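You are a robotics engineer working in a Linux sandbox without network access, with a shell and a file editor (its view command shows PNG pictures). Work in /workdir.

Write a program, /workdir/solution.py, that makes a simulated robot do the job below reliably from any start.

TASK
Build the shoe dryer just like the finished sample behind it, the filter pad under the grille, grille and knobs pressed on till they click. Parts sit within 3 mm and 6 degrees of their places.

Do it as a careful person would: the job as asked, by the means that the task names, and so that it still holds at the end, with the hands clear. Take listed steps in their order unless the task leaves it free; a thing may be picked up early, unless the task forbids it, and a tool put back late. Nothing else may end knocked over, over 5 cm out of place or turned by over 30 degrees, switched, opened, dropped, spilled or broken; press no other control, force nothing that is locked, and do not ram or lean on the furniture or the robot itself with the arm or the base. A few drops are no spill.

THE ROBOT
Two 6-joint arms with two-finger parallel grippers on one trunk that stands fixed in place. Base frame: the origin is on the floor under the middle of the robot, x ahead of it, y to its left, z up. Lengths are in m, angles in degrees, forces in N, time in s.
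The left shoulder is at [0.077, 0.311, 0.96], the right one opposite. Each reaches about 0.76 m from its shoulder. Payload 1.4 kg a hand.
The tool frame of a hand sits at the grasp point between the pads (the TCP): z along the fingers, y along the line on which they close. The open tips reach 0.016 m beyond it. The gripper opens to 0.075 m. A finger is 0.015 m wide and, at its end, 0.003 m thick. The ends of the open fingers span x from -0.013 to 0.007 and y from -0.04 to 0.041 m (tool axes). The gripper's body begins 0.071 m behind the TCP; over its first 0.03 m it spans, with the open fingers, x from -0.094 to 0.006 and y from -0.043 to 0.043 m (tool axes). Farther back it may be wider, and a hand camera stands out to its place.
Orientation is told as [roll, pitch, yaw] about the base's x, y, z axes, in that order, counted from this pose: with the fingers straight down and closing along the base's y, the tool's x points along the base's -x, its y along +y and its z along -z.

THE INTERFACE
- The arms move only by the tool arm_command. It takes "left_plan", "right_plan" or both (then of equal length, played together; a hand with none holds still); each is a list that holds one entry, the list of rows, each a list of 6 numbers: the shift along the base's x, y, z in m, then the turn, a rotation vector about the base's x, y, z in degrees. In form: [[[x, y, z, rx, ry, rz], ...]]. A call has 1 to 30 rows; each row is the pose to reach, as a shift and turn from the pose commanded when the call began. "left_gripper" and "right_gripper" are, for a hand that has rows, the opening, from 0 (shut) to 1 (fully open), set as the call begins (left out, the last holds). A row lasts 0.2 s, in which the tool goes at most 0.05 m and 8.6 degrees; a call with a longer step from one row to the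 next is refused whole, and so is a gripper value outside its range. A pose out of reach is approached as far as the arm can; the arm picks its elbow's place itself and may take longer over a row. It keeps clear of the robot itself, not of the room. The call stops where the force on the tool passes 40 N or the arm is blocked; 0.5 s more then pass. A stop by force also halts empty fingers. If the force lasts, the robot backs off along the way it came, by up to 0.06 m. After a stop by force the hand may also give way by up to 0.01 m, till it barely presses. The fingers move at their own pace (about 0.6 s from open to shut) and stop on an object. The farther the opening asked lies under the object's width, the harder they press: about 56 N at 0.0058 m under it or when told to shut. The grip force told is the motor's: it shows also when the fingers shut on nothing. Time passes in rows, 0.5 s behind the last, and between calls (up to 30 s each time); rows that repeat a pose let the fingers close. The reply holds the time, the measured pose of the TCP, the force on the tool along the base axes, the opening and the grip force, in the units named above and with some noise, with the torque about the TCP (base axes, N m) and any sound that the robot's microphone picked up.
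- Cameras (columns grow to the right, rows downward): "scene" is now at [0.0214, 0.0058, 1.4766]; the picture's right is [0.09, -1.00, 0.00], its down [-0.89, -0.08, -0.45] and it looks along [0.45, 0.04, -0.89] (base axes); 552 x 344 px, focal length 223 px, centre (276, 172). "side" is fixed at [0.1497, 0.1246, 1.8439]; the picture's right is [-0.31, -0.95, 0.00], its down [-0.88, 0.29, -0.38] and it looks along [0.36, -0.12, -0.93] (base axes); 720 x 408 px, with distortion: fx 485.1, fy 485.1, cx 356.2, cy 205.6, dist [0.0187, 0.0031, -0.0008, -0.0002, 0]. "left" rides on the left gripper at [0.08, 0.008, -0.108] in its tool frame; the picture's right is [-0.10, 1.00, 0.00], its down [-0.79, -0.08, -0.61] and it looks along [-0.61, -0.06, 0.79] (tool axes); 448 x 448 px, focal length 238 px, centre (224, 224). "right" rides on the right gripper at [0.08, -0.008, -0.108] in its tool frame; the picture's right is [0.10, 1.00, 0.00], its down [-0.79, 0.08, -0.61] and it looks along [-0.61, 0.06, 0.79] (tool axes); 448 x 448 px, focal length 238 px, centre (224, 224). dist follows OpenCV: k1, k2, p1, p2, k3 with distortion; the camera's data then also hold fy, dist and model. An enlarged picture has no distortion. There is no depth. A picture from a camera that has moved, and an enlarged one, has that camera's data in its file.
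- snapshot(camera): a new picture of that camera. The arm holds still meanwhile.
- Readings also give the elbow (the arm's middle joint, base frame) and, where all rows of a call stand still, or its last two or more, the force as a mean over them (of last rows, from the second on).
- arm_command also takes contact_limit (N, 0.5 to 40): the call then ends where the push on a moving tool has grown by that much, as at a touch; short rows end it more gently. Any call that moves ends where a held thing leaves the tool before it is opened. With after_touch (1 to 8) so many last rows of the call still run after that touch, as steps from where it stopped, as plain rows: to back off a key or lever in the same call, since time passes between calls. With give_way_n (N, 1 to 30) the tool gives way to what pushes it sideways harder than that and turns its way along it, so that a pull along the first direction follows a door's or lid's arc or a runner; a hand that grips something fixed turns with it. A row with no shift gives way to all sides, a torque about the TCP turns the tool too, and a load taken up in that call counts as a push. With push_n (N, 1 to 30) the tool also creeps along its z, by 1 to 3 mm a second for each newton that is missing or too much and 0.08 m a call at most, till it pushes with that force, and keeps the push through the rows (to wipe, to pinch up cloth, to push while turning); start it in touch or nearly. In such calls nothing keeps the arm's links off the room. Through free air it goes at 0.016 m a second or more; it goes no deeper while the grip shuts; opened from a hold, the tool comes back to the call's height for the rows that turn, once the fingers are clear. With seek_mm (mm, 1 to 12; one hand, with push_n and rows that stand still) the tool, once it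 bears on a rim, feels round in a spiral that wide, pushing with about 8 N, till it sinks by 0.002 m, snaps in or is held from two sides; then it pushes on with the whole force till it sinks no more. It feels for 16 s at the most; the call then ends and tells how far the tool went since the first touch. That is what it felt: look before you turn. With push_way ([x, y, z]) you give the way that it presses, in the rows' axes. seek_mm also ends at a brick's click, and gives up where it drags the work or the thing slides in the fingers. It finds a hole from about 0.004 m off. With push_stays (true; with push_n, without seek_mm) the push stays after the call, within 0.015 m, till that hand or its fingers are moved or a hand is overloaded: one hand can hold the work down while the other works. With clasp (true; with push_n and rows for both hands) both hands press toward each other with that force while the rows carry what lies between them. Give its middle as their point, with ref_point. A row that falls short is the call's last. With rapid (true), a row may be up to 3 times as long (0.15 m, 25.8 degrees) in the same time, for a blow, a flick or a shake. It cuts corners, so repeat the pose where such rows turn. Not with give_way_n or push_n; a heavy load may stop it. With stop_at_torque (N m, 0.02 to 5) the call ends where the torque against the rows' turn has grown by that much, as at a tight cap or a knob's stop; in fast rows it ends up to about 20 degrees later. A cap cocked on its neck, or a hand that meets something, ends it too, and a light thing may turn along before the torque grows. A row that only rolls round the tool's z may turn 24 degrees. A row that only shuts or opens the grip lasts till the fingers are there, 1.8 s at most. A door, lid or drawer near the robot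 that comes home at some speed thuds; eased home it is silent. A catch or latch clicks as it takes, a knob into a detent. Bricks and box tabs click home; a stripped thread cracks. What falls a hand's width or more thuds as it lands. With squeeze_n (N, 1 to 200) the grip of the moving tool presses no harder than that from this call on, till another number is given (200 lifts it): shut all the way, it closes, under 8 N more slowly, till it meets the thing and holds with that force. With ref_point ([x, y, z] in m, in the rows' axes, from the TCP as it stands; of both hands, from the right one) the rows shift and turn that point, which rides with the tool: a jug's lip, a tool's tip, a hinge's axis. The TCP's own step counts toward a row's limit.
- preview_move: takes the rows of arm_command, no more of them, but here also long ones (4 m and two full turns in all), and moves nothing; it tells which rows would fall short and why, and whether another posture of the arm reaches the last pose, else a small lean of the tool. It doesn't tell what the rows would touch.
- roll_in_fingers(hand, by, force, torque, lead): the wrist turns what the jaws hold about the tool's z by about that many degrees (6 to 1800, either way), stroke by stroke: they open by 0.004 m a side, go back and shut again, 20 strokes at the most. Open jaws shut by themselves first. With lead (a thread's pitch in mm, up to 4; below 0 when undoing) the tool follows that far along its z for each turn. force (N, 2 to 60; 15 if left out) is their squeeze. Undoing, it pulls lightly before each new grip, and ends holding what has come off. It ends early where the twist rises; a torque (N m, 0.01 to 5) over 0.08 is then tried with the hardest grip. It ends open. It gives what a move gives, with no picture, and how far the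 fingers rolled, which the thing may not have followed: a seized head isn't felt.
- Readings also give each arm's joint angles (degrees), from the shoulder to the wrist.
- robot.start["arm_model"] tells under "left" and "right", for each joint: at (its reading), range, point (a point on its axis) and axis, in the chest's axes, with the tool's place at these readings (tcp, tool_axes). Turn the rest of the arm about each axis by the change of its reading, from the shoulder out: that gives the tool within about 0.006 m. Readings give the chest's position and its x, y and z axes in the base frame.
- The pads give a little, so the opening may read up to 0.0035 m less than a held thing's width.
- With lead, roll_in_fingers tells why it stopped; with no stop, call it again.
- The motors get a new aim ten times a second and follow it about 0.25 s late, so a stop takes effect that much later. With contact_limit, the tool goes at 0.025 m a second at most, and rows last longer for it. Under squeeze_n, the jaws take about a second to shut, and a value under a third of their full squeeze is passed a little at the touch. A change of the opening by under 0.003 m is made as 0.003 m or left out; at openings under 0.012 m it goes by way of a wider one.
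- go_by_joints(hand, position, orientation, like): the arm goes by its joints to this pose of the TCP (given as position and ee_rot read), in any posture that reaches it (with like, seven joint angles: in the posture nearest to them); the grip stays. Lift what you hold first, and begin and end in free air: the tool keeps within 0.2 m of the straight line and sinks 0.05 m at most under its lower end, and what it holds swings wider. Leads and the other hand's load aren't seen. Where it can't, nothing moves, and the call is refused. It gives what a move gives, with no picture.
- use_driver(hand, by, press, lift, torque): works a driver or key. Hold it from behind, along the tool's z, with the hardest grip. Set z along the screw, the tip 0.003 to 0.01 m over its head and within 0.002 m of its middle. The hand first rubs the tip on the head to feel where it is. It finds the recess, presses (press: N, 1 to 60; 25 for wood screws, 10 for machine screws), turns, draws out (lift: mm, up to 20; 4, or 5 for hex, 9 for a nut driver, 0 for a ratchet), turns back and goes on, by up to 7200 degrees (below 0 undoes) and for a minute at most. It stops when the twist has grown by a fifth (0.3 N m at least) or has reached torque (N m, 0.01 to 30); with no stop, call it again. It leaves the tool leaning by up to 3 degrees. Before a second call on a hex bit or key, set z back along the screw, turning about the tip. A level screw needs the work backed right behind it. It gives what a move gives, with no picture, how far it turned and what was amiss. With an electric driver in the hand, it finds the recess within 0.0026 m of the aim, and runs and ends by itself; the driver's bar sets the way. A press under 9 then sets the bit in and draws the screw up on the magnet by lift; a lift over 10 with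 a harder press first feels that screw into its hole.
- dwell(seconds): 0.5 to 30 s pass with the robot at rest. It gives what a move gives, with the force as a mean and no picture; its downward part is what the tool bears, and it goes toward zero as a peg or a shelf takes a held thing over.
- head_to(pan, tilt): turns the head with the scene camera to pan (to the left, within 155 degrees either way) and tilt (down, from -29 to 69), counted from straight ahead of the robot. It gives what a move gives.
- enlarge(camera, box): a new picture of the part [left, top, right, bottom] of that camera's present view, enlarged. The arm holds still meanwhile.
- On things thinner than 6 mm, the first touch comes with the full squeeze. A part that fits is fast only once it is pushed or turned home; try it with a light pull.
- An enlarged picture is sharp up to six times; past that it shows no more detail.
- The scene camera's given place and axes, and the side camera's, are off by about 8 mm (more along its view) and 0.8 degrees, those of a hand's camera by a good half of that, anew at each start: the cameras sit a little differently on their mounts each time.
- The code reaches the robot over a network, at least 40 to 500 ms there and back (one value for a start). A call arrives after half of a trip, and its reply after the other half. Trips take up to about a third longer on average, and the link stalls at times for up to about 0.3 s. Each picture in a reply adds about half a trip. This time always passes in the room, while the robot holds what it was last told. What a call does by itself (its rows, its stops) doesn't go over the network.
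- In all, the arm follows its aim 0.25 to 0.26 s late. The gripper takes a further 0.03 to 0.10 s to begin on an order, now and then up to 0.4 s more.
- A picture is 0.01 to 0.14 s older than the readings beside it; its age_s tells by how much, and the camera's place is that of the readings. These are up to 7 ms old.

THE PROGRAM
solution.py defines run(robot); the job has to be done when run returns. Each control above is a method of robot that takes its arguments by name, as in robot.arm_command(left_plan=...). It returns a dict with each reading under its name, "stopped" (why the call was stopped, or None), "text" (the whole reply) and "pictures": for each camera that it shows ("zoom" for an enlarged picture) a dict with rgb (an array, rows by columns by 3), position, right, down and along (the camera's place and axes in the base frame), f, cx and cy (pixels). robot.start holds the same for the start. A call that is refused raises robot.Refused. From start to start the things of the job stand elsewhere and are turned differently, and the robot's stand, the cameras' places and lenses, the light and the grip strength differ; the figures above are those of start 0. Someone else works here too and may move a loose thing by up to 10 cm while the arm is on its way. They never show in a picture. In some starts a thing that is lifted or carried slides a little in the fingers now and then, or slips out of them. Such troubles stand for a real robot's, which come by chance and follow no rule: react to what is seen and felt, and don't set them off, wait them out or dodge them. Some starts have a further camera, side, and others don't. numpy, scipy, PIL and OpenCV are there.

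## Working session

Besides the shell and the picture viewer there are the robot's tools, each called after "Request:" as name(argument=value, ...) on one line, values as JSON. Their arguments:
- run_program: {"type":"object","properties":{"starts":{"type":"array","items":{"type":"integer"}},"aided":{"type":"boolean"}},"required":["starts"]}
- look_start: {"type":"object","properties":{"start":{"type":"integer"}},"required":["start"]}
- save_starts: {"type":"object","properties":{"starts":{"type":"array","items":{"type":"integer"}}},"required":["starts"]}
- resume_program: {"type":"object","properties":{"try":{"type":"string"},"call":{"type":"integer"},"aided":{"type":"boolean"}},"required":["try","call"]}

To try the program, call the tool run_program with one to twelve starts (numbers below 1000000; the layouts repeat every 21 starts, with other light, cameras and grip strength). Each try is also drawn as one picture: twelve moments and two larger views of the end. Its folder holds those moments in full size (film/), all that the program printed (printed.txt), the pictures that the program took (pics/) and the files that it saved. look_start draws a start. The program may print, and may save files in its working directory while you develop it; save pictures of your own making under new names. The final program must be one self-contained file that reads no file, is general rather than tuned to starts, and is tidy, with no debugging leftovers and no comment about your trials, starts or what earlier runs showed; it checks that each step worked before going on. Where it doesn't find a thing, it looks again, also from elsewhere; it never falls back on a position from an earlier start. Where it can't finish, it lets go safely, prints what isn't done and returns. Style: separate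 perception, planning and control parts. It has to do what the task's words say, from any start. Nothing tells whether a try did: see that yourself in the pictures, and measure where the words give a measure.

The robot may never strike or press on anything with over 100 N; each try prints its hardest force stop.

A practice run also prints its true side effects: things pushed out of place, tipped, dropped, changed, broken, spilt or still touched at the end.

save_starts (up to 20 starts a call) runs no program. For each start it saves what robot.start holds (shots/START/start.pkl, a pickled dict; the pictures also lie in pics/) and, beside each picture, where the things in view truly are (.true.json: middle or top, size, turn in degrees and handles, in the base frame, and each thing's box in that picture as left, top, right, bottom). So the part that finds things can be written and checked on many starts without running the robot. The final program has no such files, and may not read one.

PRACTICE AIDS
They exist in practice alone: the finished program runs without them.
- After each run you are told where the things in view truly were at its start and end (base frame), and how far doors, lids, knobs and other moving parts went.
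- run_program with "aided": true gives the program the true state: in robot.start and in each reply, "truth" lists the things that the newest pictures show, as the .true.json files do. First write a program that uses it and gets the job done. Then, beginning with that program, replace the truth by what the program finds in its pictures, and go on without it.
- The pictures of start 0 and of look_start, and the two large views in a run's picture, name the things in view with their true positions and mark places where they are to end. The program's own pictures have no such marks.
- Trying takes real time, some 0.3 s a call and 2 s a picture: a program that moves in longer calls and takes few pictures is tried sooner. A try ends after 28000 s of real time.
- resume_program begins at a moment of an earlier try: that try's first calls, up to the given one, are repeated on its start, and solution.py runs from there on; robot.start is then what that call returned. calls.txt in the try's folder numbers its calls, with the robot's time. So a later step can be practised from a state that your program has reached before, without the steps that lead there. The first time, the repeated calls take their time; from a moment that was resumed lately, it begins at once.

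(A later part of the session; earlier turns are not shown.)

```bash
cd /workdir; ls; wc -l src/*.py dev/debug.py; ls runs | tail -20; cat /tmp/mon.txt | tail -30
```

```text
dev
pics
runs
shots
solution.py
src
start0
v
   144 src/a_geometry.py
   260 src/b_models.py
   184 src/b_robot.py
    94 src/b_scene.py
   220 src/c_edges.py
   338 src/d_finding.py
   308 src/e_eyes.py
   370 src/g_planning.py
   477 src/h_control.py
   148 dev/debug.py
  2543 total
015_start13
015_start15
015_start16
015_start18
015_start24
016_start0
017_start0
017_start21
019_start5
020_start1
020_start14
020_start3
021_start1008
021_start1010
021_start1013
021_start1014
021_start11
021_start14
021_start3
021_start7
16:05:47
Mem:            3984         846        2909          13         469        3138
USER       PID %CPU %MEM    VSZ   RSS TTY      STAT START   TIME COMMAND
16:06:47
Mem:            3984         825        2917          13         481        3159
USER       PID %CPU %MEM    VSZ   RSS TTY      STAT START   TIME COMMAND
16:07:47
Mem:            3984         819        2919          13         486        3165
USER       PID %CPU %MEM    VSZ   RSS TTY      STAT START   TIME COMMAND
16:08:47
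Mem:            3984         908        2815          13         501        3076
USER       PID %CPU %MEM    VSZ   RSS TTY      STAT START   TIME COMMAND
16:09:47
Mem:            3984         844        2878          13         502        3140
USER       PID %CPU %MEM    VSZ   RSS TTY      STAT START   TIME COMMAND
```

```bash
cd /workdir; cat dev/debug.py; cat dev/build.sh; cat dev/ed.py
```

```text
# ---------------------------------------------------------------- development only
import time as _time, pickle as _pickle, traceback as _tb
np.set_printoptions(precision=1, suppress=True, linewidth=200)
_S = dict(truth=None, n=0, calls=0, b=None, t0=_time.time(), pics=[])
def _e(A, B): return difference(A, B) / spread(1, 1)
def _p(*a):
    with open('log.txt', 'a') as f: _print(re.sub(' +', ' ', ' '.join(map(str, (f"[{_S['calls']}]", *a)))).replace('[ ', '[').replace(' ]', ']'), file=f)
_print = print
def print(*a, **k):
    _p('>>', *a)
    if not a[0].startswith('Setback'): _print(f"[{_S['calls']}]", *a, **k)
def _wrap(owner, name):
    def deco(f):
        g = globals(); old = g[name] if owner is None else getattr(owner, name)
        new = lambda *a, **k: f(old, *a, **k)
        g.__setitem__(name, new) if owner is None else setattr(owner, name, new)
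    return deco
def _draw(v, items, others=(), text='', size=448):
    k = size / v.rgb.shape[0]; im = cv2.resize(v.rgb, None, fx=k, fy=k, interpolation=cv2.INTER_AREA)
    for (sh, T), col in zip(items, ((0, 255, 0), (255, 0, 255), (0, 255, 255))):
        for p in edge_points(sh, T, v, [o for o in others if o[0] is not sh or not np.allclose(o[1], T, atol=.02)], gap=5 / k, most=3000).pixels:
            cv2.circle(im, tuple(((p + .5) * k * 16 - 8).astype(int)), 12, col, -1, cv2.LINE_AA, 4)
    cv2.putText(im, text, (3, 14), 0, .5, (255, 255, 0)); return im
def _save(tag, ims):
    cv2.imwrite(f"d{_S['calls']:04d}_{tag}.jpg", np.hstack(ims)[..., ::-1], [cv2.IMWRITE_JPEG_QUALITY, 88])
def _rec(tag, kind, T, views, others):
    names = {id(v): k for k, v in globals().items() if isinstance(v, Shape)} | {id(v.shape): k + '.shape' for k, v in globals().items() if isinstance(v, Kind)} | {id(v): f'FINGERS[{k}]' for k, v in FINGERS.items()} | {id(v): f'LINKS[{k}]' for k, v in enumerate(LINKS)}
    _pickle.dump(dict(tag=tag, kind=kind.name, T=T, views=[(cv2.imencode('.jpg', v.rgb, [cv2.IMWRITE_JPEG_QUALITY, 97])[1], v.f, v.centre, v.T) for v in views], others=[(names[id(s)], X) for s, X in others], truth=_S['truth'], W=_S.get('W'), hold=_S['b'].load and _S['b'].load.hold), open(f"r{_S['calls']:04d}.pkl", 'wb'))
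def _true(kind, T):
    ts = [t for t in _S['truth'] or () if t['name'] == kind.name]
    if not ts: return ''
    c = middle_of(kind.shape, T); W = _S.get('W', np.eye(4)); c = apply(W, c[None])[0]
    t = min(ts, key=lambda t: norm(np.array(t['centre']) - c))
    return f"e{(c - t['centre']) * 1000} t{t['tilt']}"
@_wrap(Link, 'call')
def _(old, self, control, **k):
    _S['calls'] += 1; r = old(self, control, **k)
    if r.get('truth'): _S['truth'] = r['truth']
    if control == 'arm_command':
        h = [l for l in r['text'].split('\n') if 'heard' in l]
        if h or r['stopped']: _p('   !!', h, r['stopped'])
    return r
@_wrap(Eyes, 'discover')
def _(old, self):
    r = old(self)
    if r:
        B = self.scene.base; _p('base', B[:3, 3] * 1000, np.arctan2(B[1, 0], B[0, 0]) / DEG, [(s.kind.name[:5], round(s.place[0, 3] * 1000), round(s.place[0, 0])) for s in self.scene.seats[2:]], self.head.gains * 100)
    else: _p('discover failed')
    return r
@_wrap(Eyes, 'search')
def _(old, self, view, robot):
    before = list(self.scene.parts); miss = self.scene.missing(); old(self, view, robot)
    new = [p for p in self.scene.parts if p not in before]
    if miss:
        _p('search: missing', len(miss), 'found', [(p.kind.name, (p.T[:3, 3] * 1000).round().tolist(), round(p.T[2, 2], 1)) for p in new] if len(new) < 4 else len(new), 'still', [k.name for k in self.scene.missing()])
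        im = view.rgb.copy()
        for p in self.scene.parts:
            for x in edge_points(p.kind.shape, p.T, view, gap=4).pixels: cv2.circle(im, tuple(x.round().astype(int)), 0, (0, 255, 0) if p in new else (255, 0, 255))
        _save('search', [im]); _pickle.dump((view.rgb, view.f, view.centre, view.T, self.scene.base, [(p.kind.name, p.T) for p in before], [k.name for k in miss]), open(f"s{_S['calls']:04d}.pkl", 'wb'))
    if 'W' not in _S and _S['truth'] and len(self.scene.parts) > 8:
        A = np.array([middle_of(p.kind.shape, p.T) for p in self.scene.parts]); ts = _S['b'].link.robot.start['truth'] + _S['truth']
        Bm = np.array([min((t['centre'] for t in ts if t['name'] == p.kind.name), key=lambda c: norm(c - a), default=a) for p, a in zip(self.scene.parts, A)])
        x = least_squares(lambda x: (apply(twist(np.r_[x[:3], 0, 0, x[3]]), A) - Bm).ravel() * 1000, np.zeros(4), loss='soft_l1').x
        W = twist(np.r_[x[:3], 0, 0, x[3]]); B = W @ self.scene.base
        Bt = shift(*B[:2, 3].round(2), .79) @ rot(2, round(np.arctan2(B[1, 0], B[0, 0]) / DEG / 15) * 15 * DEG)
        _p('true base?', B[:3, 3] * 1000, _e(B, Bt)); _S['W'] = Bt @ inv(self.scene.base) if norm(_e(B, Bt)[:2]) < 2.5 else W
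@_wrap(Builder, 'calibrate')
def _(old, self, arm):
    r = old(self, arm); m = arm.model
    if m.sightings: _p('calib', arm.hand, len(m.sightings), 'res', (np.array([untwist(a @ m.camera(q) @ s) for q, a, s, w in m.sightings]) / spread(1, 1)).std(0), m.errors / np.r_[[DEG] * 9, spread(1, 1), spread(1, 1)], self.eyes.cameras[arm.hand].gains * 100)
    return r
@_wrap(None, 'locate')
def _(old, kind, poses, view, reach, sigma, others=(), *a, **k):
    r = old(kind, poses, view, reach, sigma, others, *a, **k); _S['loc'] = (r, view, others); return r
@_wrap(Eyes, 'calibrate')
def _(old, self, hand):
    n = len(self.models[hand].sightings); r = old(self, hand); f, v, o = _S['loc']
    if n == len(self.models[hand].sightings): _p('  calib view failed', f.fit and (f.fit.quality, f.fit.count)); _save('calib', [_draw(v, [(BASE, f.T), (BASE, self.scene.base)], o)])
    return r
@_wrap(Eyes, 'find_fingertips')
def _(old, self, hand, views):
    m = self.models[hand]; a = inv(m.mount)[:3, 3]; old(self, hand, views)
    _p('tips', hand, m.tcps and ((m.tcps[0] - a) * 1000, (m.tcps[0] - inv(m.mount)[:3, 3]) * 1000))
    _save('tips', [_draw(View(v.rgb, v.f, v.centre, m.mount), [(fingertips(self.link.opening(hand)), np.eye(4))], size=672) for v in views[:2]])
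@_wrap(None, 'identify')
def _(old, kind, point, above, near, base, others):
    t = _time.time(); f = old(kind, point, above, near, base, others)
    _p(f'   identify {kind.name} {f.score:.2f}', 'at', middle_of(kind.shape, f.T) * 1000, 'tilt', round(np.degrees(np.arccos(np.clip(f.T[2, 2], -1, 1)))), _true(kind, f.T), f'{_time.time() - t:.0f}s')
    _rec('ident', kind, (point, base, f.T), [near, above], others); _save('ident', [_draw(v, [(kind.shape, f.T)], others, f'{f.score:.2f}') for v in (near, above)]); return f
@_wrap(Eyes, 'search_changes')
def _(old, self, view, robot):
    n = len(self.scene.parts); old(self, view, robot)
    for p in self.scene.parts[n:]: _p('suspect', p.kind.name, p.T[:3, 3] * 1000, _true(p.kind, p.T))
import os as _os
_n = re.search(r'start(\d+)', _os.getcwd()); DROPS = 0.35 if _n and 1000 <= int(_n[1]) < 2000 else 0
@_wrap(Arm, 'follow')
def _(old, self, path, pace):
    b = _S['b']; rng = _S.setdefault('rng', np.random.default_rng(int(abs(b.link.robot.start['left_position'][0]) * 1e5)))
    if DROPS and b.load and b.load.arm is self and b.load.held and rng.random() < DROPS and _S.setdefault('drops', []).count(b.load.kind) < 1:
        _S['drops'].append(b.load.kind); full = np.vstack([self.q, path]); s = rng.random() * (len(full) - 1); k = int(s)
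        old(self, np.vstack([full[1:k + 1], full[k] + (s - k) * (full[k + 1] - full[k])]), pace)
        _p('DROP', b.load.kind.name, (self.tool @ b.load.hold)[:3, 3] * 1000); self.open(b.load.width + .02); self.shut(200); return
    return old(self, path, pace)
@_wrap(Eyes, 'part_on_table')
def _(old, self, hand, part, reach):
    r = old(self, hand, part, reach); f, v, o = _S['loc']
    _p(f'   look {f.score:.2f}', 'moved', _e(part.T, f.T), _true(part.kind, f.T), 'tool err', _e(_S['b'].arms[hand].tool, f.T @ _S['move'].grasp) if reach < .01 else '')
    _rec('look', part.kind, part.T, [v], o); _save('look', [_draw(v, [(part.kind.shape, f.T)], o, f'{f.score:.2f}')]); return r
@_wrap(None, 'best_fit')
def _(old, kind, guesses, cov, views, others, slack):
    r = old(kind, guesses, cov, views, others, slack); _S.setdefault('bf', []).append((r, views, others)); return r
def _last(kind, T, tag):
    L = _S.pop('bf'); f, views, o = next((x for x in L if T is not None and np.allclose(x[0].T, T)), L[0])
    _rec(tag, kind, T if T is not None else f.T, views, o)
    _save(tag, [_draw(v, [(kind.shape, f.T), (BASE, _S['b'].scene.base)], o + [(kind.shape, f.T)], f'{f.score:.2f}') for v in views])
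    return '/'.join(f'{x[0].score:.2f}' for x in L)
@_wrap(Eyes, 'hold_of')
def _(old, self, hand, kind, hold, *a):
    _S.pop('bf', 0); r = old(self, hand, kind, hold, *a); pin = inv(hold) @ shift(z=PINCH)
    _p('   hold', _last(kind, None, 'hold'), r is not None and _e(hold @ pin, r @ pin), 'w', self.link.opening(hand)); return r
@_wrap(Eyes, 'at_seat')
def _(old, self, hand, seat, hold=None, part=None, learn=False):
    _S.pop('bf', 0); kind = seat.kind; r = old(self, hand, seat, hold, part, learn); sc = _last(kind, r and r[0], 'seat')
    pin = inv(hold) @ shift(z=PINCH) if hold is not None else None
    _p('   seat' if hold is not None else '   left', sc, r and _e(r[1], r[0]), 'dhold', r and hold is not None and _e(hold @ pin, r[2] @ pin)[[0, 1, 2, 4]], r and _true(kind, r[0])); return r
@_wrap(Builder, 'lower')
def _(old, self, height):
    arm = self.load.arm; T0 = arm.tool; g = arm.glide; log = []
    def glide(T, *a):
        g(T, *a); log.append(f"{(T0[2, 3] - T[2, 3]) * 1000:.0f}:{(T0[2, 3] - arm.tool[2, 3]) * 1000:.1f}/{arm.push:.0f}N")
    arm.glide = glide
    try: r = old(self, height)
    finally: del arm.glide
    _p(f'   lower {height * 1000:.1f}', *log, r, _e(T0, arm.tool)[:2]); return r
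@_wrap(Builder, 'carry_out')
def _(old, self, m):
    _S['move'] = m; tl = lambda T: round(np.degrees(np.arccos(-T[2, 2])) * (1 if T[2, 0] <= 0 else -1))
    _p(f"== {m.part.kind.name} {self.working[m.arm].hand} {'seat' if m.seat else 'table'}{' skewed' * m.skewed} cost {m.cost:.1f} w {m.width * 1000:.0f} tilt {tl(m.part.T @ m.grasp)}>{tl(m.place @ m.grasp)} from {m.part.T[:3, 3] * 1000} to {m.place[:3, 3] * 1000} t={self.link.reply['t']:.0f} real={_time.time() - _S['t0']:.0f}")
    return old(self, m)
@_wrap(Builder, 'build')
def _(old, self):
    _S['b'] = self
    try: return old(self)
    except Setback: raise
    except Exception: _p(_tb.format_exc()); print('CRASH', _tb.format_exc()[-500:])
    finally: import resource; print(f"end t={self.link.reply['t']:.0f} real={_time.time() - _S['t0']:.0f} cpu={_time.process_time():.0f} {resource.getrusage(0).ru_maxrss // 1000}MB"); _p(_os.getcwd())
#!/bin/bash
# build.sh [clean]  -> /workdir/solution.py
cd /workdir
cat src/[a-z]_*.py > solution.py
[ "$1" = clean ] || cat dev/debug.py >> solution.py
[ -n "$2" ] && cat "$2" >> solution.py
python3 -c "import solution" && wc -l solution.py
def sub(f,a,b,n=1):
    f='/workdir/'+f; s=open(f).read(); assert s.count(a)>=1,(f,a); open(f,'w').write(s.replace(a,b) if n==0 else s.replace(a,b,n))
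def between(f,a,b,new):
    f='/workdir/'+f; s=open(f).read(); i=s.index(a); j=s.index(b,i) if b else len(s); open(f,'w').write(s[:i]+new+s[j:])
G,M,R,S,C,D,E,P,H=('src/'+n+'.py' for n in 'a_geometry b_models b_robot b_scene c_edges d_finding e_eyes g_planning h_control'.split())
DBG='dev/debug.py'
```

```bash
cd /workdir; cat src/h_control.py
```

```text
# ======================================================================================================
# Control
# ======================================================================================================


class Setback(Exception):
    """A step didn't work out. The builder looks at the table anew and goes on from there."""


class Arm:
    """Moves one arm to true poses."""

    LIMITS = np.array([[-147, -87, -80, -88, -88, -118], [147, 117, 84, 88, 88, 118]]) * DEG

    def __init__(self, link, hand, model):
        self.link, self.hand, self.model = link, hand, model
        self.clicked = False
        self.start_over()

    def start_over(self):
        self.command, self.q = self.link.tool(self.hand), self.link.joints(self.hand)
        self.lags = []   # by how much the joints have stayed behind their commands hereabouts

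    @property
    def aim(self):
        return self.model.tool(self.q)

    @property
    def tool(self):
        return self.model.tool(self.link.joints(self.hand))

    @property
    def opening(self):
        return self.link.opening(self.hand)

    @property
    def push(self):
        return self.link.reply[self.hand + "_ft_force"][2]

    def efforts(self, qs, pace, degrees):
        """How many rows each step between joint angles takes, at a pace and a turn per row."""
        tools = chain(self.model.side, qs)[-1]
        turns = Rotation.from_matrix(tools[1:, :3, :3] @ tools[:-1, :3, :3].swapaxes(1, 2)).magnitude()
        return np.maximum(norm(np.diff(tools[:, :3, 3], axis=0)) / pace, turns / (degrees * DEG)) + 1e-9

    def send(self, qs, **options):
        self.q, lag = qs[-1], np.mean(self.lags[-4:], axis=0) if self.lags else 0
        qs = np.vstack([solve(self.model.side, self.command), np.clip(np.add(qs, lag), *self.LIMITS)])
        counts = np.ceil(self.efforts(qs, 0.042, 7.5)).astype(int)
        qs = np.vstack([np.linspace(a, b, count + 1)[1:] for a, b, count in zip(qs, qs[1:], counts)])
        for poses in np.split(chain(self.model.side, qs)[-1], range(30, len(qs), 30)):
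            rows = [(difference(self.command, T) / spread(1000, 1)).tolist() for T in poses]
            try:
                reply = self.link.call("arm_command", **{self.hand + "_plan": [rows]}, **options)
            except self.link.robot.Refused as refusal:
                raise Setback(f"a move was refused ({refusal})") from refusal
            self.command = poses[-1]
            self.clicked |= bool(re.search(r"heard:.*(snap|click)", reply["text"]))
            if reply["stopped"]:
                self.start_over()
                raise Setback(f"the {self.hand} arm was stopped ({reply['stopped']})")

    def follow(self, path, pace):
        """Goes through joint angles, easing in and out, by at most `pace` a row."""
        path, rows, self.lags = np.vstack([self.q, path]), [], []
        for start, end in zip(path, path[1:]):
            effort = np.r_[0, np.cumsum(self.efforts(np.linspace(start, end, 40), pace, 6.5))]
            steps = np.r_[0.5, np.ones(int(effort[-1])), 0.5, 0.2]
            marks = np.cumsum(steps) / steps.sum() * effort[-1]
            rows.append(start + np.interp(marks, effort, np.linspace(0, 1, 40))[:, None] * (end - start))
        self.send(np.vstack(rows + [path[-1]] * 2))

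    def line(self, start, end, pace):
        step = difference(start, end)
        count = int(max(norm(step[:3]) / pace, norm(step[3:]) / (3 * DEG))) + 1
        return self.model.joints(np.array([moved(start, step * min(k / count, 1)) for k in range(1, count + 2)]))

    def glide(self, T, pace=0.008):
        """Goes to a true pose in a straight line."""
        self.send(self.line(self.aim, T, pace))

    def come_to(self, T, way, tolerance):
        """Comes to a true pose along the direction `way`, till the readings are within a tolerance in x, y and z.

        Sticking joints don't follow small corrections, so each attempt makes the same run-up, and allows for the mean
        lag of the earlier ones. The very first stops short, as the lag isn't known yet.
        """
        goal = self.model.tool(self.model.joints(T))
        for count in range(6):
            aim = goal if self.lags else shift(*-0.006 * way) @ goal
            start = shift(*-0.018 * way) @ aim
            self.send(np.vstack([self.line(self.aim, start, 0.01), self.line(start, aim, 0.005)]))
            if not is_near(self.link.tool(self.hand), self.command, 0.04, 12):
                raise Setback(f"the {self.hand} arm doesn't follow its command")
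            self.lags.append(solve(self.model.side, self.command) - self.link.joints(self.hand))
            if (abs(difference(self.tool, goal)[:3]) < np.multiply(tolerance, 1 + max(count - 2, 0) / 3)).all():
                return

    def open(self, width):
        self.send([self.q] * 2, **{self.hand + "_gripper": float(min(width / FULL_OPENING, 1))})

    def shut(self, squeeze):
        self.send([self.q] * 6, squeeze_n=squeeze, **{self.hand + "_gripper": 0.0})


@dataclass
class Load:
    """A part in a hand."""
    arm: Arm
    kind: Kind
    hold: np.ndarray     # its pose in the tool's frame
    width: float
    planned: np.ndarray  # the hold that it was meant to have
    tumbled: bool        # it didn't stand upright

    @property
    def held(self):
        return self.arm.opening > 0.6 * self.width - 0.002

    def check(self):
        if not self.held:
            raise Setback(f"the {self.kind.name} has left the fingers")


def attempt(step, *arguments):
    """Tells whether a step went through."""
    try:
        step(*arguments)
    except Setback as setback:
        print(f"Setback: {setback}.")
        return False
    return True


class Builder:
    def __init__(self, robot):
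        self.link = Link(robot)
        self.eyes = Eyes(self.link)
        self.arms = {hand: Arm(self.link, hand, model) for hand, model in self.eyes.models.items()}
        self.rests = {hand: parked(model) for hand, model in self.eyes.models.items()}
        self.working, self.load = [], None

    @property
    def scene(self):
        return self.eyes.scene

    # ---- getting about

    def obstacles(self, arm):
        other = [thing for hand in SIDES if hand != arm.hand for thing in self.eyes.arm_things(hand)]
        return Obstacles.of(self.scene, more=other)

    def travel(self, arm, q):
        if abs(q - arm.q).max() < 1.5 * DEG:
            return
        load = self.load if self.load and self.load.arm is arm else None
        body = laden(load.kind, load.hold, arm.opening) if load else hand_spheres(arm.opening)
        path = route(arm.model, arm.q, q, body, self.obstacles(arm)) if self.scene else [arm.q, q]
        if path is None:
            raise Setback("there is no clear way for the arm")
        arm.follow(path[1:], 0.028 if load else 0.038)
        if load:
            load.check()

    def back_off(self, arm):
        if self.load and self.load.arm is arm and self.load.held:
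            arm.glide(shift(z=LIFT) @ arm.aim)
        elif abs(self.rests[arm.hand] - arm.q).max() > 1.5 * DEG:
            arm.open(arm.opening + 0.008)
            arm.glide(shift(*-0.045 * approach_of(arm.aim)) @ arm.aim)

    def put_away(self):
        load = self.load
        if load and load.held:
            place = resting_place(self.scene, load.arm.model, load.kind, load.hold, load.width, load.arm.tool)
            if place is None:
                raise Setback(f"there is no room to put the {load.kind.name} down")
            self.put_down(place)
        self.load = None
        for hand, arm in self.arms.items():
            self.travel(arm, self.rests[hand])

    def park(self, troubled=False):
        """Gets both hands empty and out of the way, from whatever state they are in."""
        for _ in range(4):
            for arm in self.arms.values() if troubled else ():
                attempt(self.back_off, arm)
            troubled = not attempt(self.put_away)
            if not troubled:
                return
        raise Setback("the arms can't get clear")

    # ---- getting to know the table

    def prepare(self):
        self.park()
        pan, tilt = self.link.reply["head pan, tilt"]
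        for turn in (0, 10, -10, 35, -35, 70, -70):
            if turn:
                self.eyes.aim_head(pan + turn, tilt)
            if self.eyes.discover():
                break
        else:
            raise Setback("the base and its sample aren't in sight")
        for hand, arm in self.arms.items():
            self.rests[hand] = out_of_sight(arm.model, self.scene.work_points, self.eyes.head_pose)
        self.park()
        self.eyes.survey()
        self.park(not attempt(self.look_past_arms))
        for arm in self.arms.values():
            self.park(not attempt(self.calibrate, arm))
            if len(arm.model.sightings) >= 3:
                self.working.append(arm)
        self.park(not attempt(self.look_by_hand))
        self.scene.spots = table_spots(self.scene)

    def calibrate(self, arm):
        views = []
        for q in viewpoints(arm.model, self.scene.base[:3, 3], self.obstacles(arm), 11):
            if len(arm.model.sightings) < 7:
                self.travel(arm, q)
                views.append(self.eyes.calibrate(arm.hand))
        if arm.model.sightings:
            self.eyes.find_fingertips(arm.hand, views)

    def look_past_arms(self):
        """Looks for missing parts where the parked arms hide the table."""
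        points, eye = self.scene.work_points, self.eyes.head_pose
        for hand, arm in self.arms.items():
            behind = points[hidden_by_arm(arm.model, arm.q, points, eye)]
            if self.scene.missing() and len(behind):
                self.travel(arm, out_of_sight(arm.model, behind, eye, swings=(95, 40, 0, -30)))
                self.eyes.survey()
                self.travel(arm, self.rests[hand])

    def look_by_hand(self):
        """Looks for missing parts with the hands' cameras."""
        for x, y in itertools.product((0, -0.2, 0.2, -0.4, 0.4), (0.12, -0.1)):
            target = apply(self.scene.base, np.array([[x, y, -0.04]]))[0]
            for arm in sorted(self.working, key=lambda arm: norm(shoulder_of(arm.model.side)[:3, 3] - target))[:1]:
                for q in viewpoints(arm.model, target, self.obstacles(arm), 2):
                    if self.scene.missing():
                        self.travel(arm, q)
                        self.eyes.search_by_hand(arm.hand)
                self.travel(arm, self.rests[arm.hand])

    def inspect(self, part):
        """Looks at a doubtful part with the head and with a hand."""
        eyes, point = self.eyes, middle_of(part.kind.shape, part.T)
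        above = eyes.surroundings(eyes.head, point, part.kind)
        options = lookouts(self.scene.things([part]), [arm.model for arm in self.working], point, above.T[:3, 3],
                           [self.obstacles(arm) for arm in self.working])
        if options:
            number, q = options[(part.unseen + len(self.scene.phantoms)) % min(len(options), 3)]
            self.travel(self.working[number], q)
            eyes.examine(self.working[number].hand, part, above)

    # ---- handling one part

    def confirm(self, arm, part, reach):
        """Updates a part's pose from the hand's camera. Tells whether it was seen."""
        T = self.eyes.part_on_table(arm.hand, part, reach)
        if T is not None:
            before, part.T = part.T, T
            if not is_near(T, before, 0.012, 20):
                raise Setback(f"the {part.kind.name} stands otherwise than planned")
        return T is not None

    def reach_for(self, arm, move):
        """Brings the open fingers round a part."""
        part, opening = move.part, opening_for(move.width, PICK_GAP)
        arm.open(opening)
        self.travel(arm, arm.model.joints(backed_off(part.kind, part.T, part.T @ move.grasp)))
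        if not self.confirm(arm, part, 0.015):
            part.unseen, part.doubtful = part.unseen + 1, True
            if part.unseen < 3:
                raise Setback(f"the {part.kind.name} isn't where it was")

        # With little room beside the fingers, they are lined up just over the part first.
        gap = (opening - move.width) / 2
        tight = gap < 0.005
        over, way = (shift(z=0.013), -np.array(UP)) if tight else (np.eye(4), approach_of(part.T @ move.grasp))
        for count in range(5):
            arm.come_to(over @ part.T @ move.grasp, way, [min(gap / 4, 0.0015)] * 2 + [0.0018])
            self.confirm(arm, part, 0.004)
            error = difference(arm.tool, over @ part.T @ move.grasp)
            if (abs(error[:3] @ arm.tool[:3, :3]) < np.array([0.003, gap / 2.5, 0.003]) * (1 + count / 5)).all():
                break
        else:
            raise Setback(f"the fingers don't get round the {part.kind.name}")
        if tight:
            arm.glide(inv(over) @ arm.aim, 0.004)

    def pick(self, arm, move):
        part, kind, scene = move.part, move.part.kind, self.scene
        self.reach_for(arm, move)
        hold = squared(inv(arm.tool) @ part.T, move.grasp, move.skewed)
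        arm.shut(kind.squeeze)
        if not (0.4 if move.skewed else 0.7) * move.width - 0.002 < arm.opening < move.width + 0.004:
            part.doubtful = True
            arm.open(opening_for(move.width, PICK_GAP))
            raise Setback(f"the {kind.name} isn't in the fingers as planned")
        scene.remove(part)
        self.load = Load(arm, kind, hold, arm.opening, inv(move.grasp), not kind.is_upright(part.T))
        arm.glide(shift(z=LIFT + scene.sunk(part)) @ arm.aim)
        self.check_hold(range(-45, 46, 9) if move.skewed else (0,))

    def check_hold(self, turns=(0,)):
        load = self.load
        load.check()
        hold = self.eyes.hold_of(load.arm.hand, load.kind, load.hold, turns)
        if hold is not None:
            load.hold = hold

    def has_room(self, place, seating=False):
        """Tells whether the load can be brought to a place, even if it has shifted in the fingers."""
        load = self.load
        costs = placing_costs(self.scene, load.arm.model, load.kind, load.hold, load.width, place[None], seating)
        return is_near(inv(load.hold), inv(load.planned), 0.005, 6) or np.isfinite(costs[0])

    def need_room(self, place, seating=False):
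        if not self.has_room(place, seating):
            raise Setback(f"the {self.load.kind.name} has shifted too far in the fingers")

    def put_down(self, place):
        """Stands the load about as at `place`."""
        load, arm, kind = self.load, self.load.arm, self.load.kind
        level = kind.shape.lowest(place)
        self.travel(arm, arm.model.joints(shift(z=LIFT) @ place @ inv(load.hold)))
        self.check_hold()
        as_held = arm.tool @ load.hold
        T = levelled(kind, as_held, level)
        if not (is_near(T, as_held, np.inf, 30) and self.has_room(T)):
            T = shift(z=level - kind.shape.lowest(as_held)) @ as_held
        arm.come_to(shift(z=0.003) @ T @ inv(load.hold), -np.array(UP), [0.004, 0.004, 0.009])
        arm.glide(shift(z=T[2, 3] - (arm.tool @ load.hold)[2, 3] - 0.006) @ arm.aim, 0.004)
        self.release(levelled(kind, arm.tool @ load.hold, self.scene.level), PICK_GAP).doubtful = load.tumbled

    def release(self, T, gap):
        load, arm = self.load, self.load.arm
        part = Part(load.kind, T)
        self.scene.parts.append(part)
        self.load = None
        arm.open(opening_for(load.width + 0.001, gap))
        arm.glide(backed_off(load.kind, T, arm.aim))
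        return part

    def sight(self, seat, learn=False):
        """The load's pose and the pose that it is to have in the seat."""
        load = self.load
        load.check()
        seen = self.eyes.at_seat(load.arm.hand, seat, hold=load.hold, learn=learn)
        if seen is None:
            raise Setback(f"the {load.kind.name} can't be made out in the fingers")
        T, goal, load.hold = seen
        self.need_room(goal, seating=True)
        return T, goal

    def line_up(self, seat, offset, learn):
        """Brings the load just over its seat's rim, till the cameras find it in line. Returns its height."""
        arm, kind = self.load.arm, self.load.kind
        over = shift(*offset, kind.entry + 0.004)
        T, goal = self.sight(seat, learn)
        for count in range(5):
            error = difference(T, over @ goal)
            error[5] *= kind.turns <= 2
            aim = moved(T, error) @ inv(T) @ arm.tool
            if arm.model.slack(arm.model.joints(aim)) < -3 * DEG:
                break
            arm.come_to(aim, -np.array(UP), [0.0005, 0.0005, 0.002])
            T, goal = self.sight(seat)
            off = difference(over @ goal, T)
            in_line = norm(off[:2]) < (0.8 + 0.25 * count) * MM and abs(off[2]) < 0.003
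            if in_line and is_near(T, goal, np.inf, 1.5 + 0.5 * count, kind.turns > 2):
                return T[2, 3] - goal[2, 3]
        raise Setback(f"the {kind.name} can't be lined up with its seat")

    def lower(self, height):
        """Lowers the load into its seat and presses as hard as it takes. Tells whether it went home."""
        arm, kind = self.load.arm, self.load.kind
        top, start, way = arm.aim, arm.tool[2, 3], height - kind.drop
        arm.clicked = False
        if kind.drop:
            arm.glide(shift(z=-way - 0.002) @ top, 0.004)
            return start - arm.tool[2, 3] > way - 0.004
        on_rim = max(kind.entry - (0.003 if kind.clicks else 0.007), 0.005)
        for beyond in np.arange(0.008, 0.14 if kind.clicks else 0.06, 0.012):
            stopped = not attempt(arm.glide, shift(z=-way - beyond) @ top, 0.004)
            left = way - (start - arm.tool[2, 3])
            done = arm.clicked if kind.clicks else left < 0.0015
            if done or stopped or (left > on_rim and beyond > 0.015) or arm.push > (33 if kind.clicks else 16):
                break
        arm.glide(shift(z=arm.tool[2, 3] - start - 0.005) @ top, 0.015)
        return arm.clicked if kind.clicks else left < 0.0035

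    def is_in(self, seat):
        """Looks whether a load that is to fall the rest of its way has entered its seat."""
        load = self.load
        seen = self.eyes.at_seat(load.arm.hand, seat, hold=load.hold)
        return seen is None or is_near(shift(z=-load.kind.drop) @ seen[0], seen[1], 0.003 + load.kind.drop / 3, 6)

    def insert(self, seat, place):
        load, arm, kind = self.load, self.load.arm, self.load.kind
        self.need_room(place, seating=True)
        self.travel(arm, arm.model.joints(shift(z=kind.entry + LIFT - kind.drop) @ place @ inv(load.hold)))

        # Where it catches on the rim, the likeliest error is one of depth in the hand's view.
        x, y = unit(arm.model.camera(arm.q)[:2, 2]) * 1.4 * MM
        for count, offset in enumerate([(0, 0), (x, y), (-x, -y), (0, 0), (-y, x), (y, -x)]):
            height = self.line_up(seat, offset, learn=count == 0)
            hover = arm.aim
            if self.lower(height) and (not kind.drop or self.is_in(seat)):
                break
            arm.glide(shift(z=0.015) @ hover)
        else:
            raise Setback(f"the {kind.name} doesn't go home")
        part = self.release(self.scene.home(seat, arm.tool @ load.hold), RELEASE_GAP)
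        seen = self.eyes.at_seat(arm.hand, seat, part=part)
        if seen is None and not kind.clicks:
            self.scene.remove(part)
            raise Setback(f"the {kind.name} isn't seen in its seat")
        if not (kind.clicks or is_seated(kind, *seen[:2])):
            part.T, part.doubtful = seen[0], True
            raise Setback(f"the {kind.name} doesn't sit right")
        seat.part = part

    def carry_out(self, move):
        self.pick(self.working[move.arm], move)
        if move.seat:
            self.insert(move.seat, move.place)
        else:
            place = levelled(move.part.kind, move.place @ move.grasp @ self.load.hold, self.scene.level)
            self.need_room(place)
            self.put_down(place)

    # ---- the whole job

    def build(self):
        self.prepare()
        scene, idle = self.scene, 0
        for _ in range(MOST_MOVES):
            if not scene.open_seats or not self.working or idle == 4:
                return
            for part in [part for part in scene.loose if part.doubtful]:
                self.park(not attempt(self.inspect, part))
            move, missing = next_move(scene, [arm.model for arm in self.working]), len(scene.missing())
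            idle = 0 if move else idle + 1
            if idle == 3:
                scene.phantoms.clear()
            if move and not attempt(self.carry_out, move):
                scene.failures.append((move.part.kind, move.part.T @ move.grasp, move.place @ move.grasp))
                self.park(troubled=True)
            self.park()
            self.eyes.survey()
            if len(scene.missing()) > (missing if move else 0):
                self.park(not (attempt(self.look_past_arms) and attempt(self.look_by_hand)))

    def finish(self, troubled):
        """Lets go of what is still held, takes the hands away and tells what isn't done."""
        if not attempt(self.park, troubled) and self.load:
            attempt(self.load.arm.open, self.load.width + 2 * PICK_GAP)
        if not self.scene:
            print("Not done: nothing is assembled.")
        elif self.scene.open_seats:
            print("Not done: " + ", ".join(seat.kind.name for seat in self.scene.open_seats) + ".")
        else:
            print("The shoe dryer is built.")


def run(robot):
    builder, built = Builder(robot), False
    try:
        built = attempt(builder.build)
    except (robot.Refused, ValueError) as problem:
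        print(f"Stopping: {problem}.")
    finally:
        builder.finish(troubled=not built)
```

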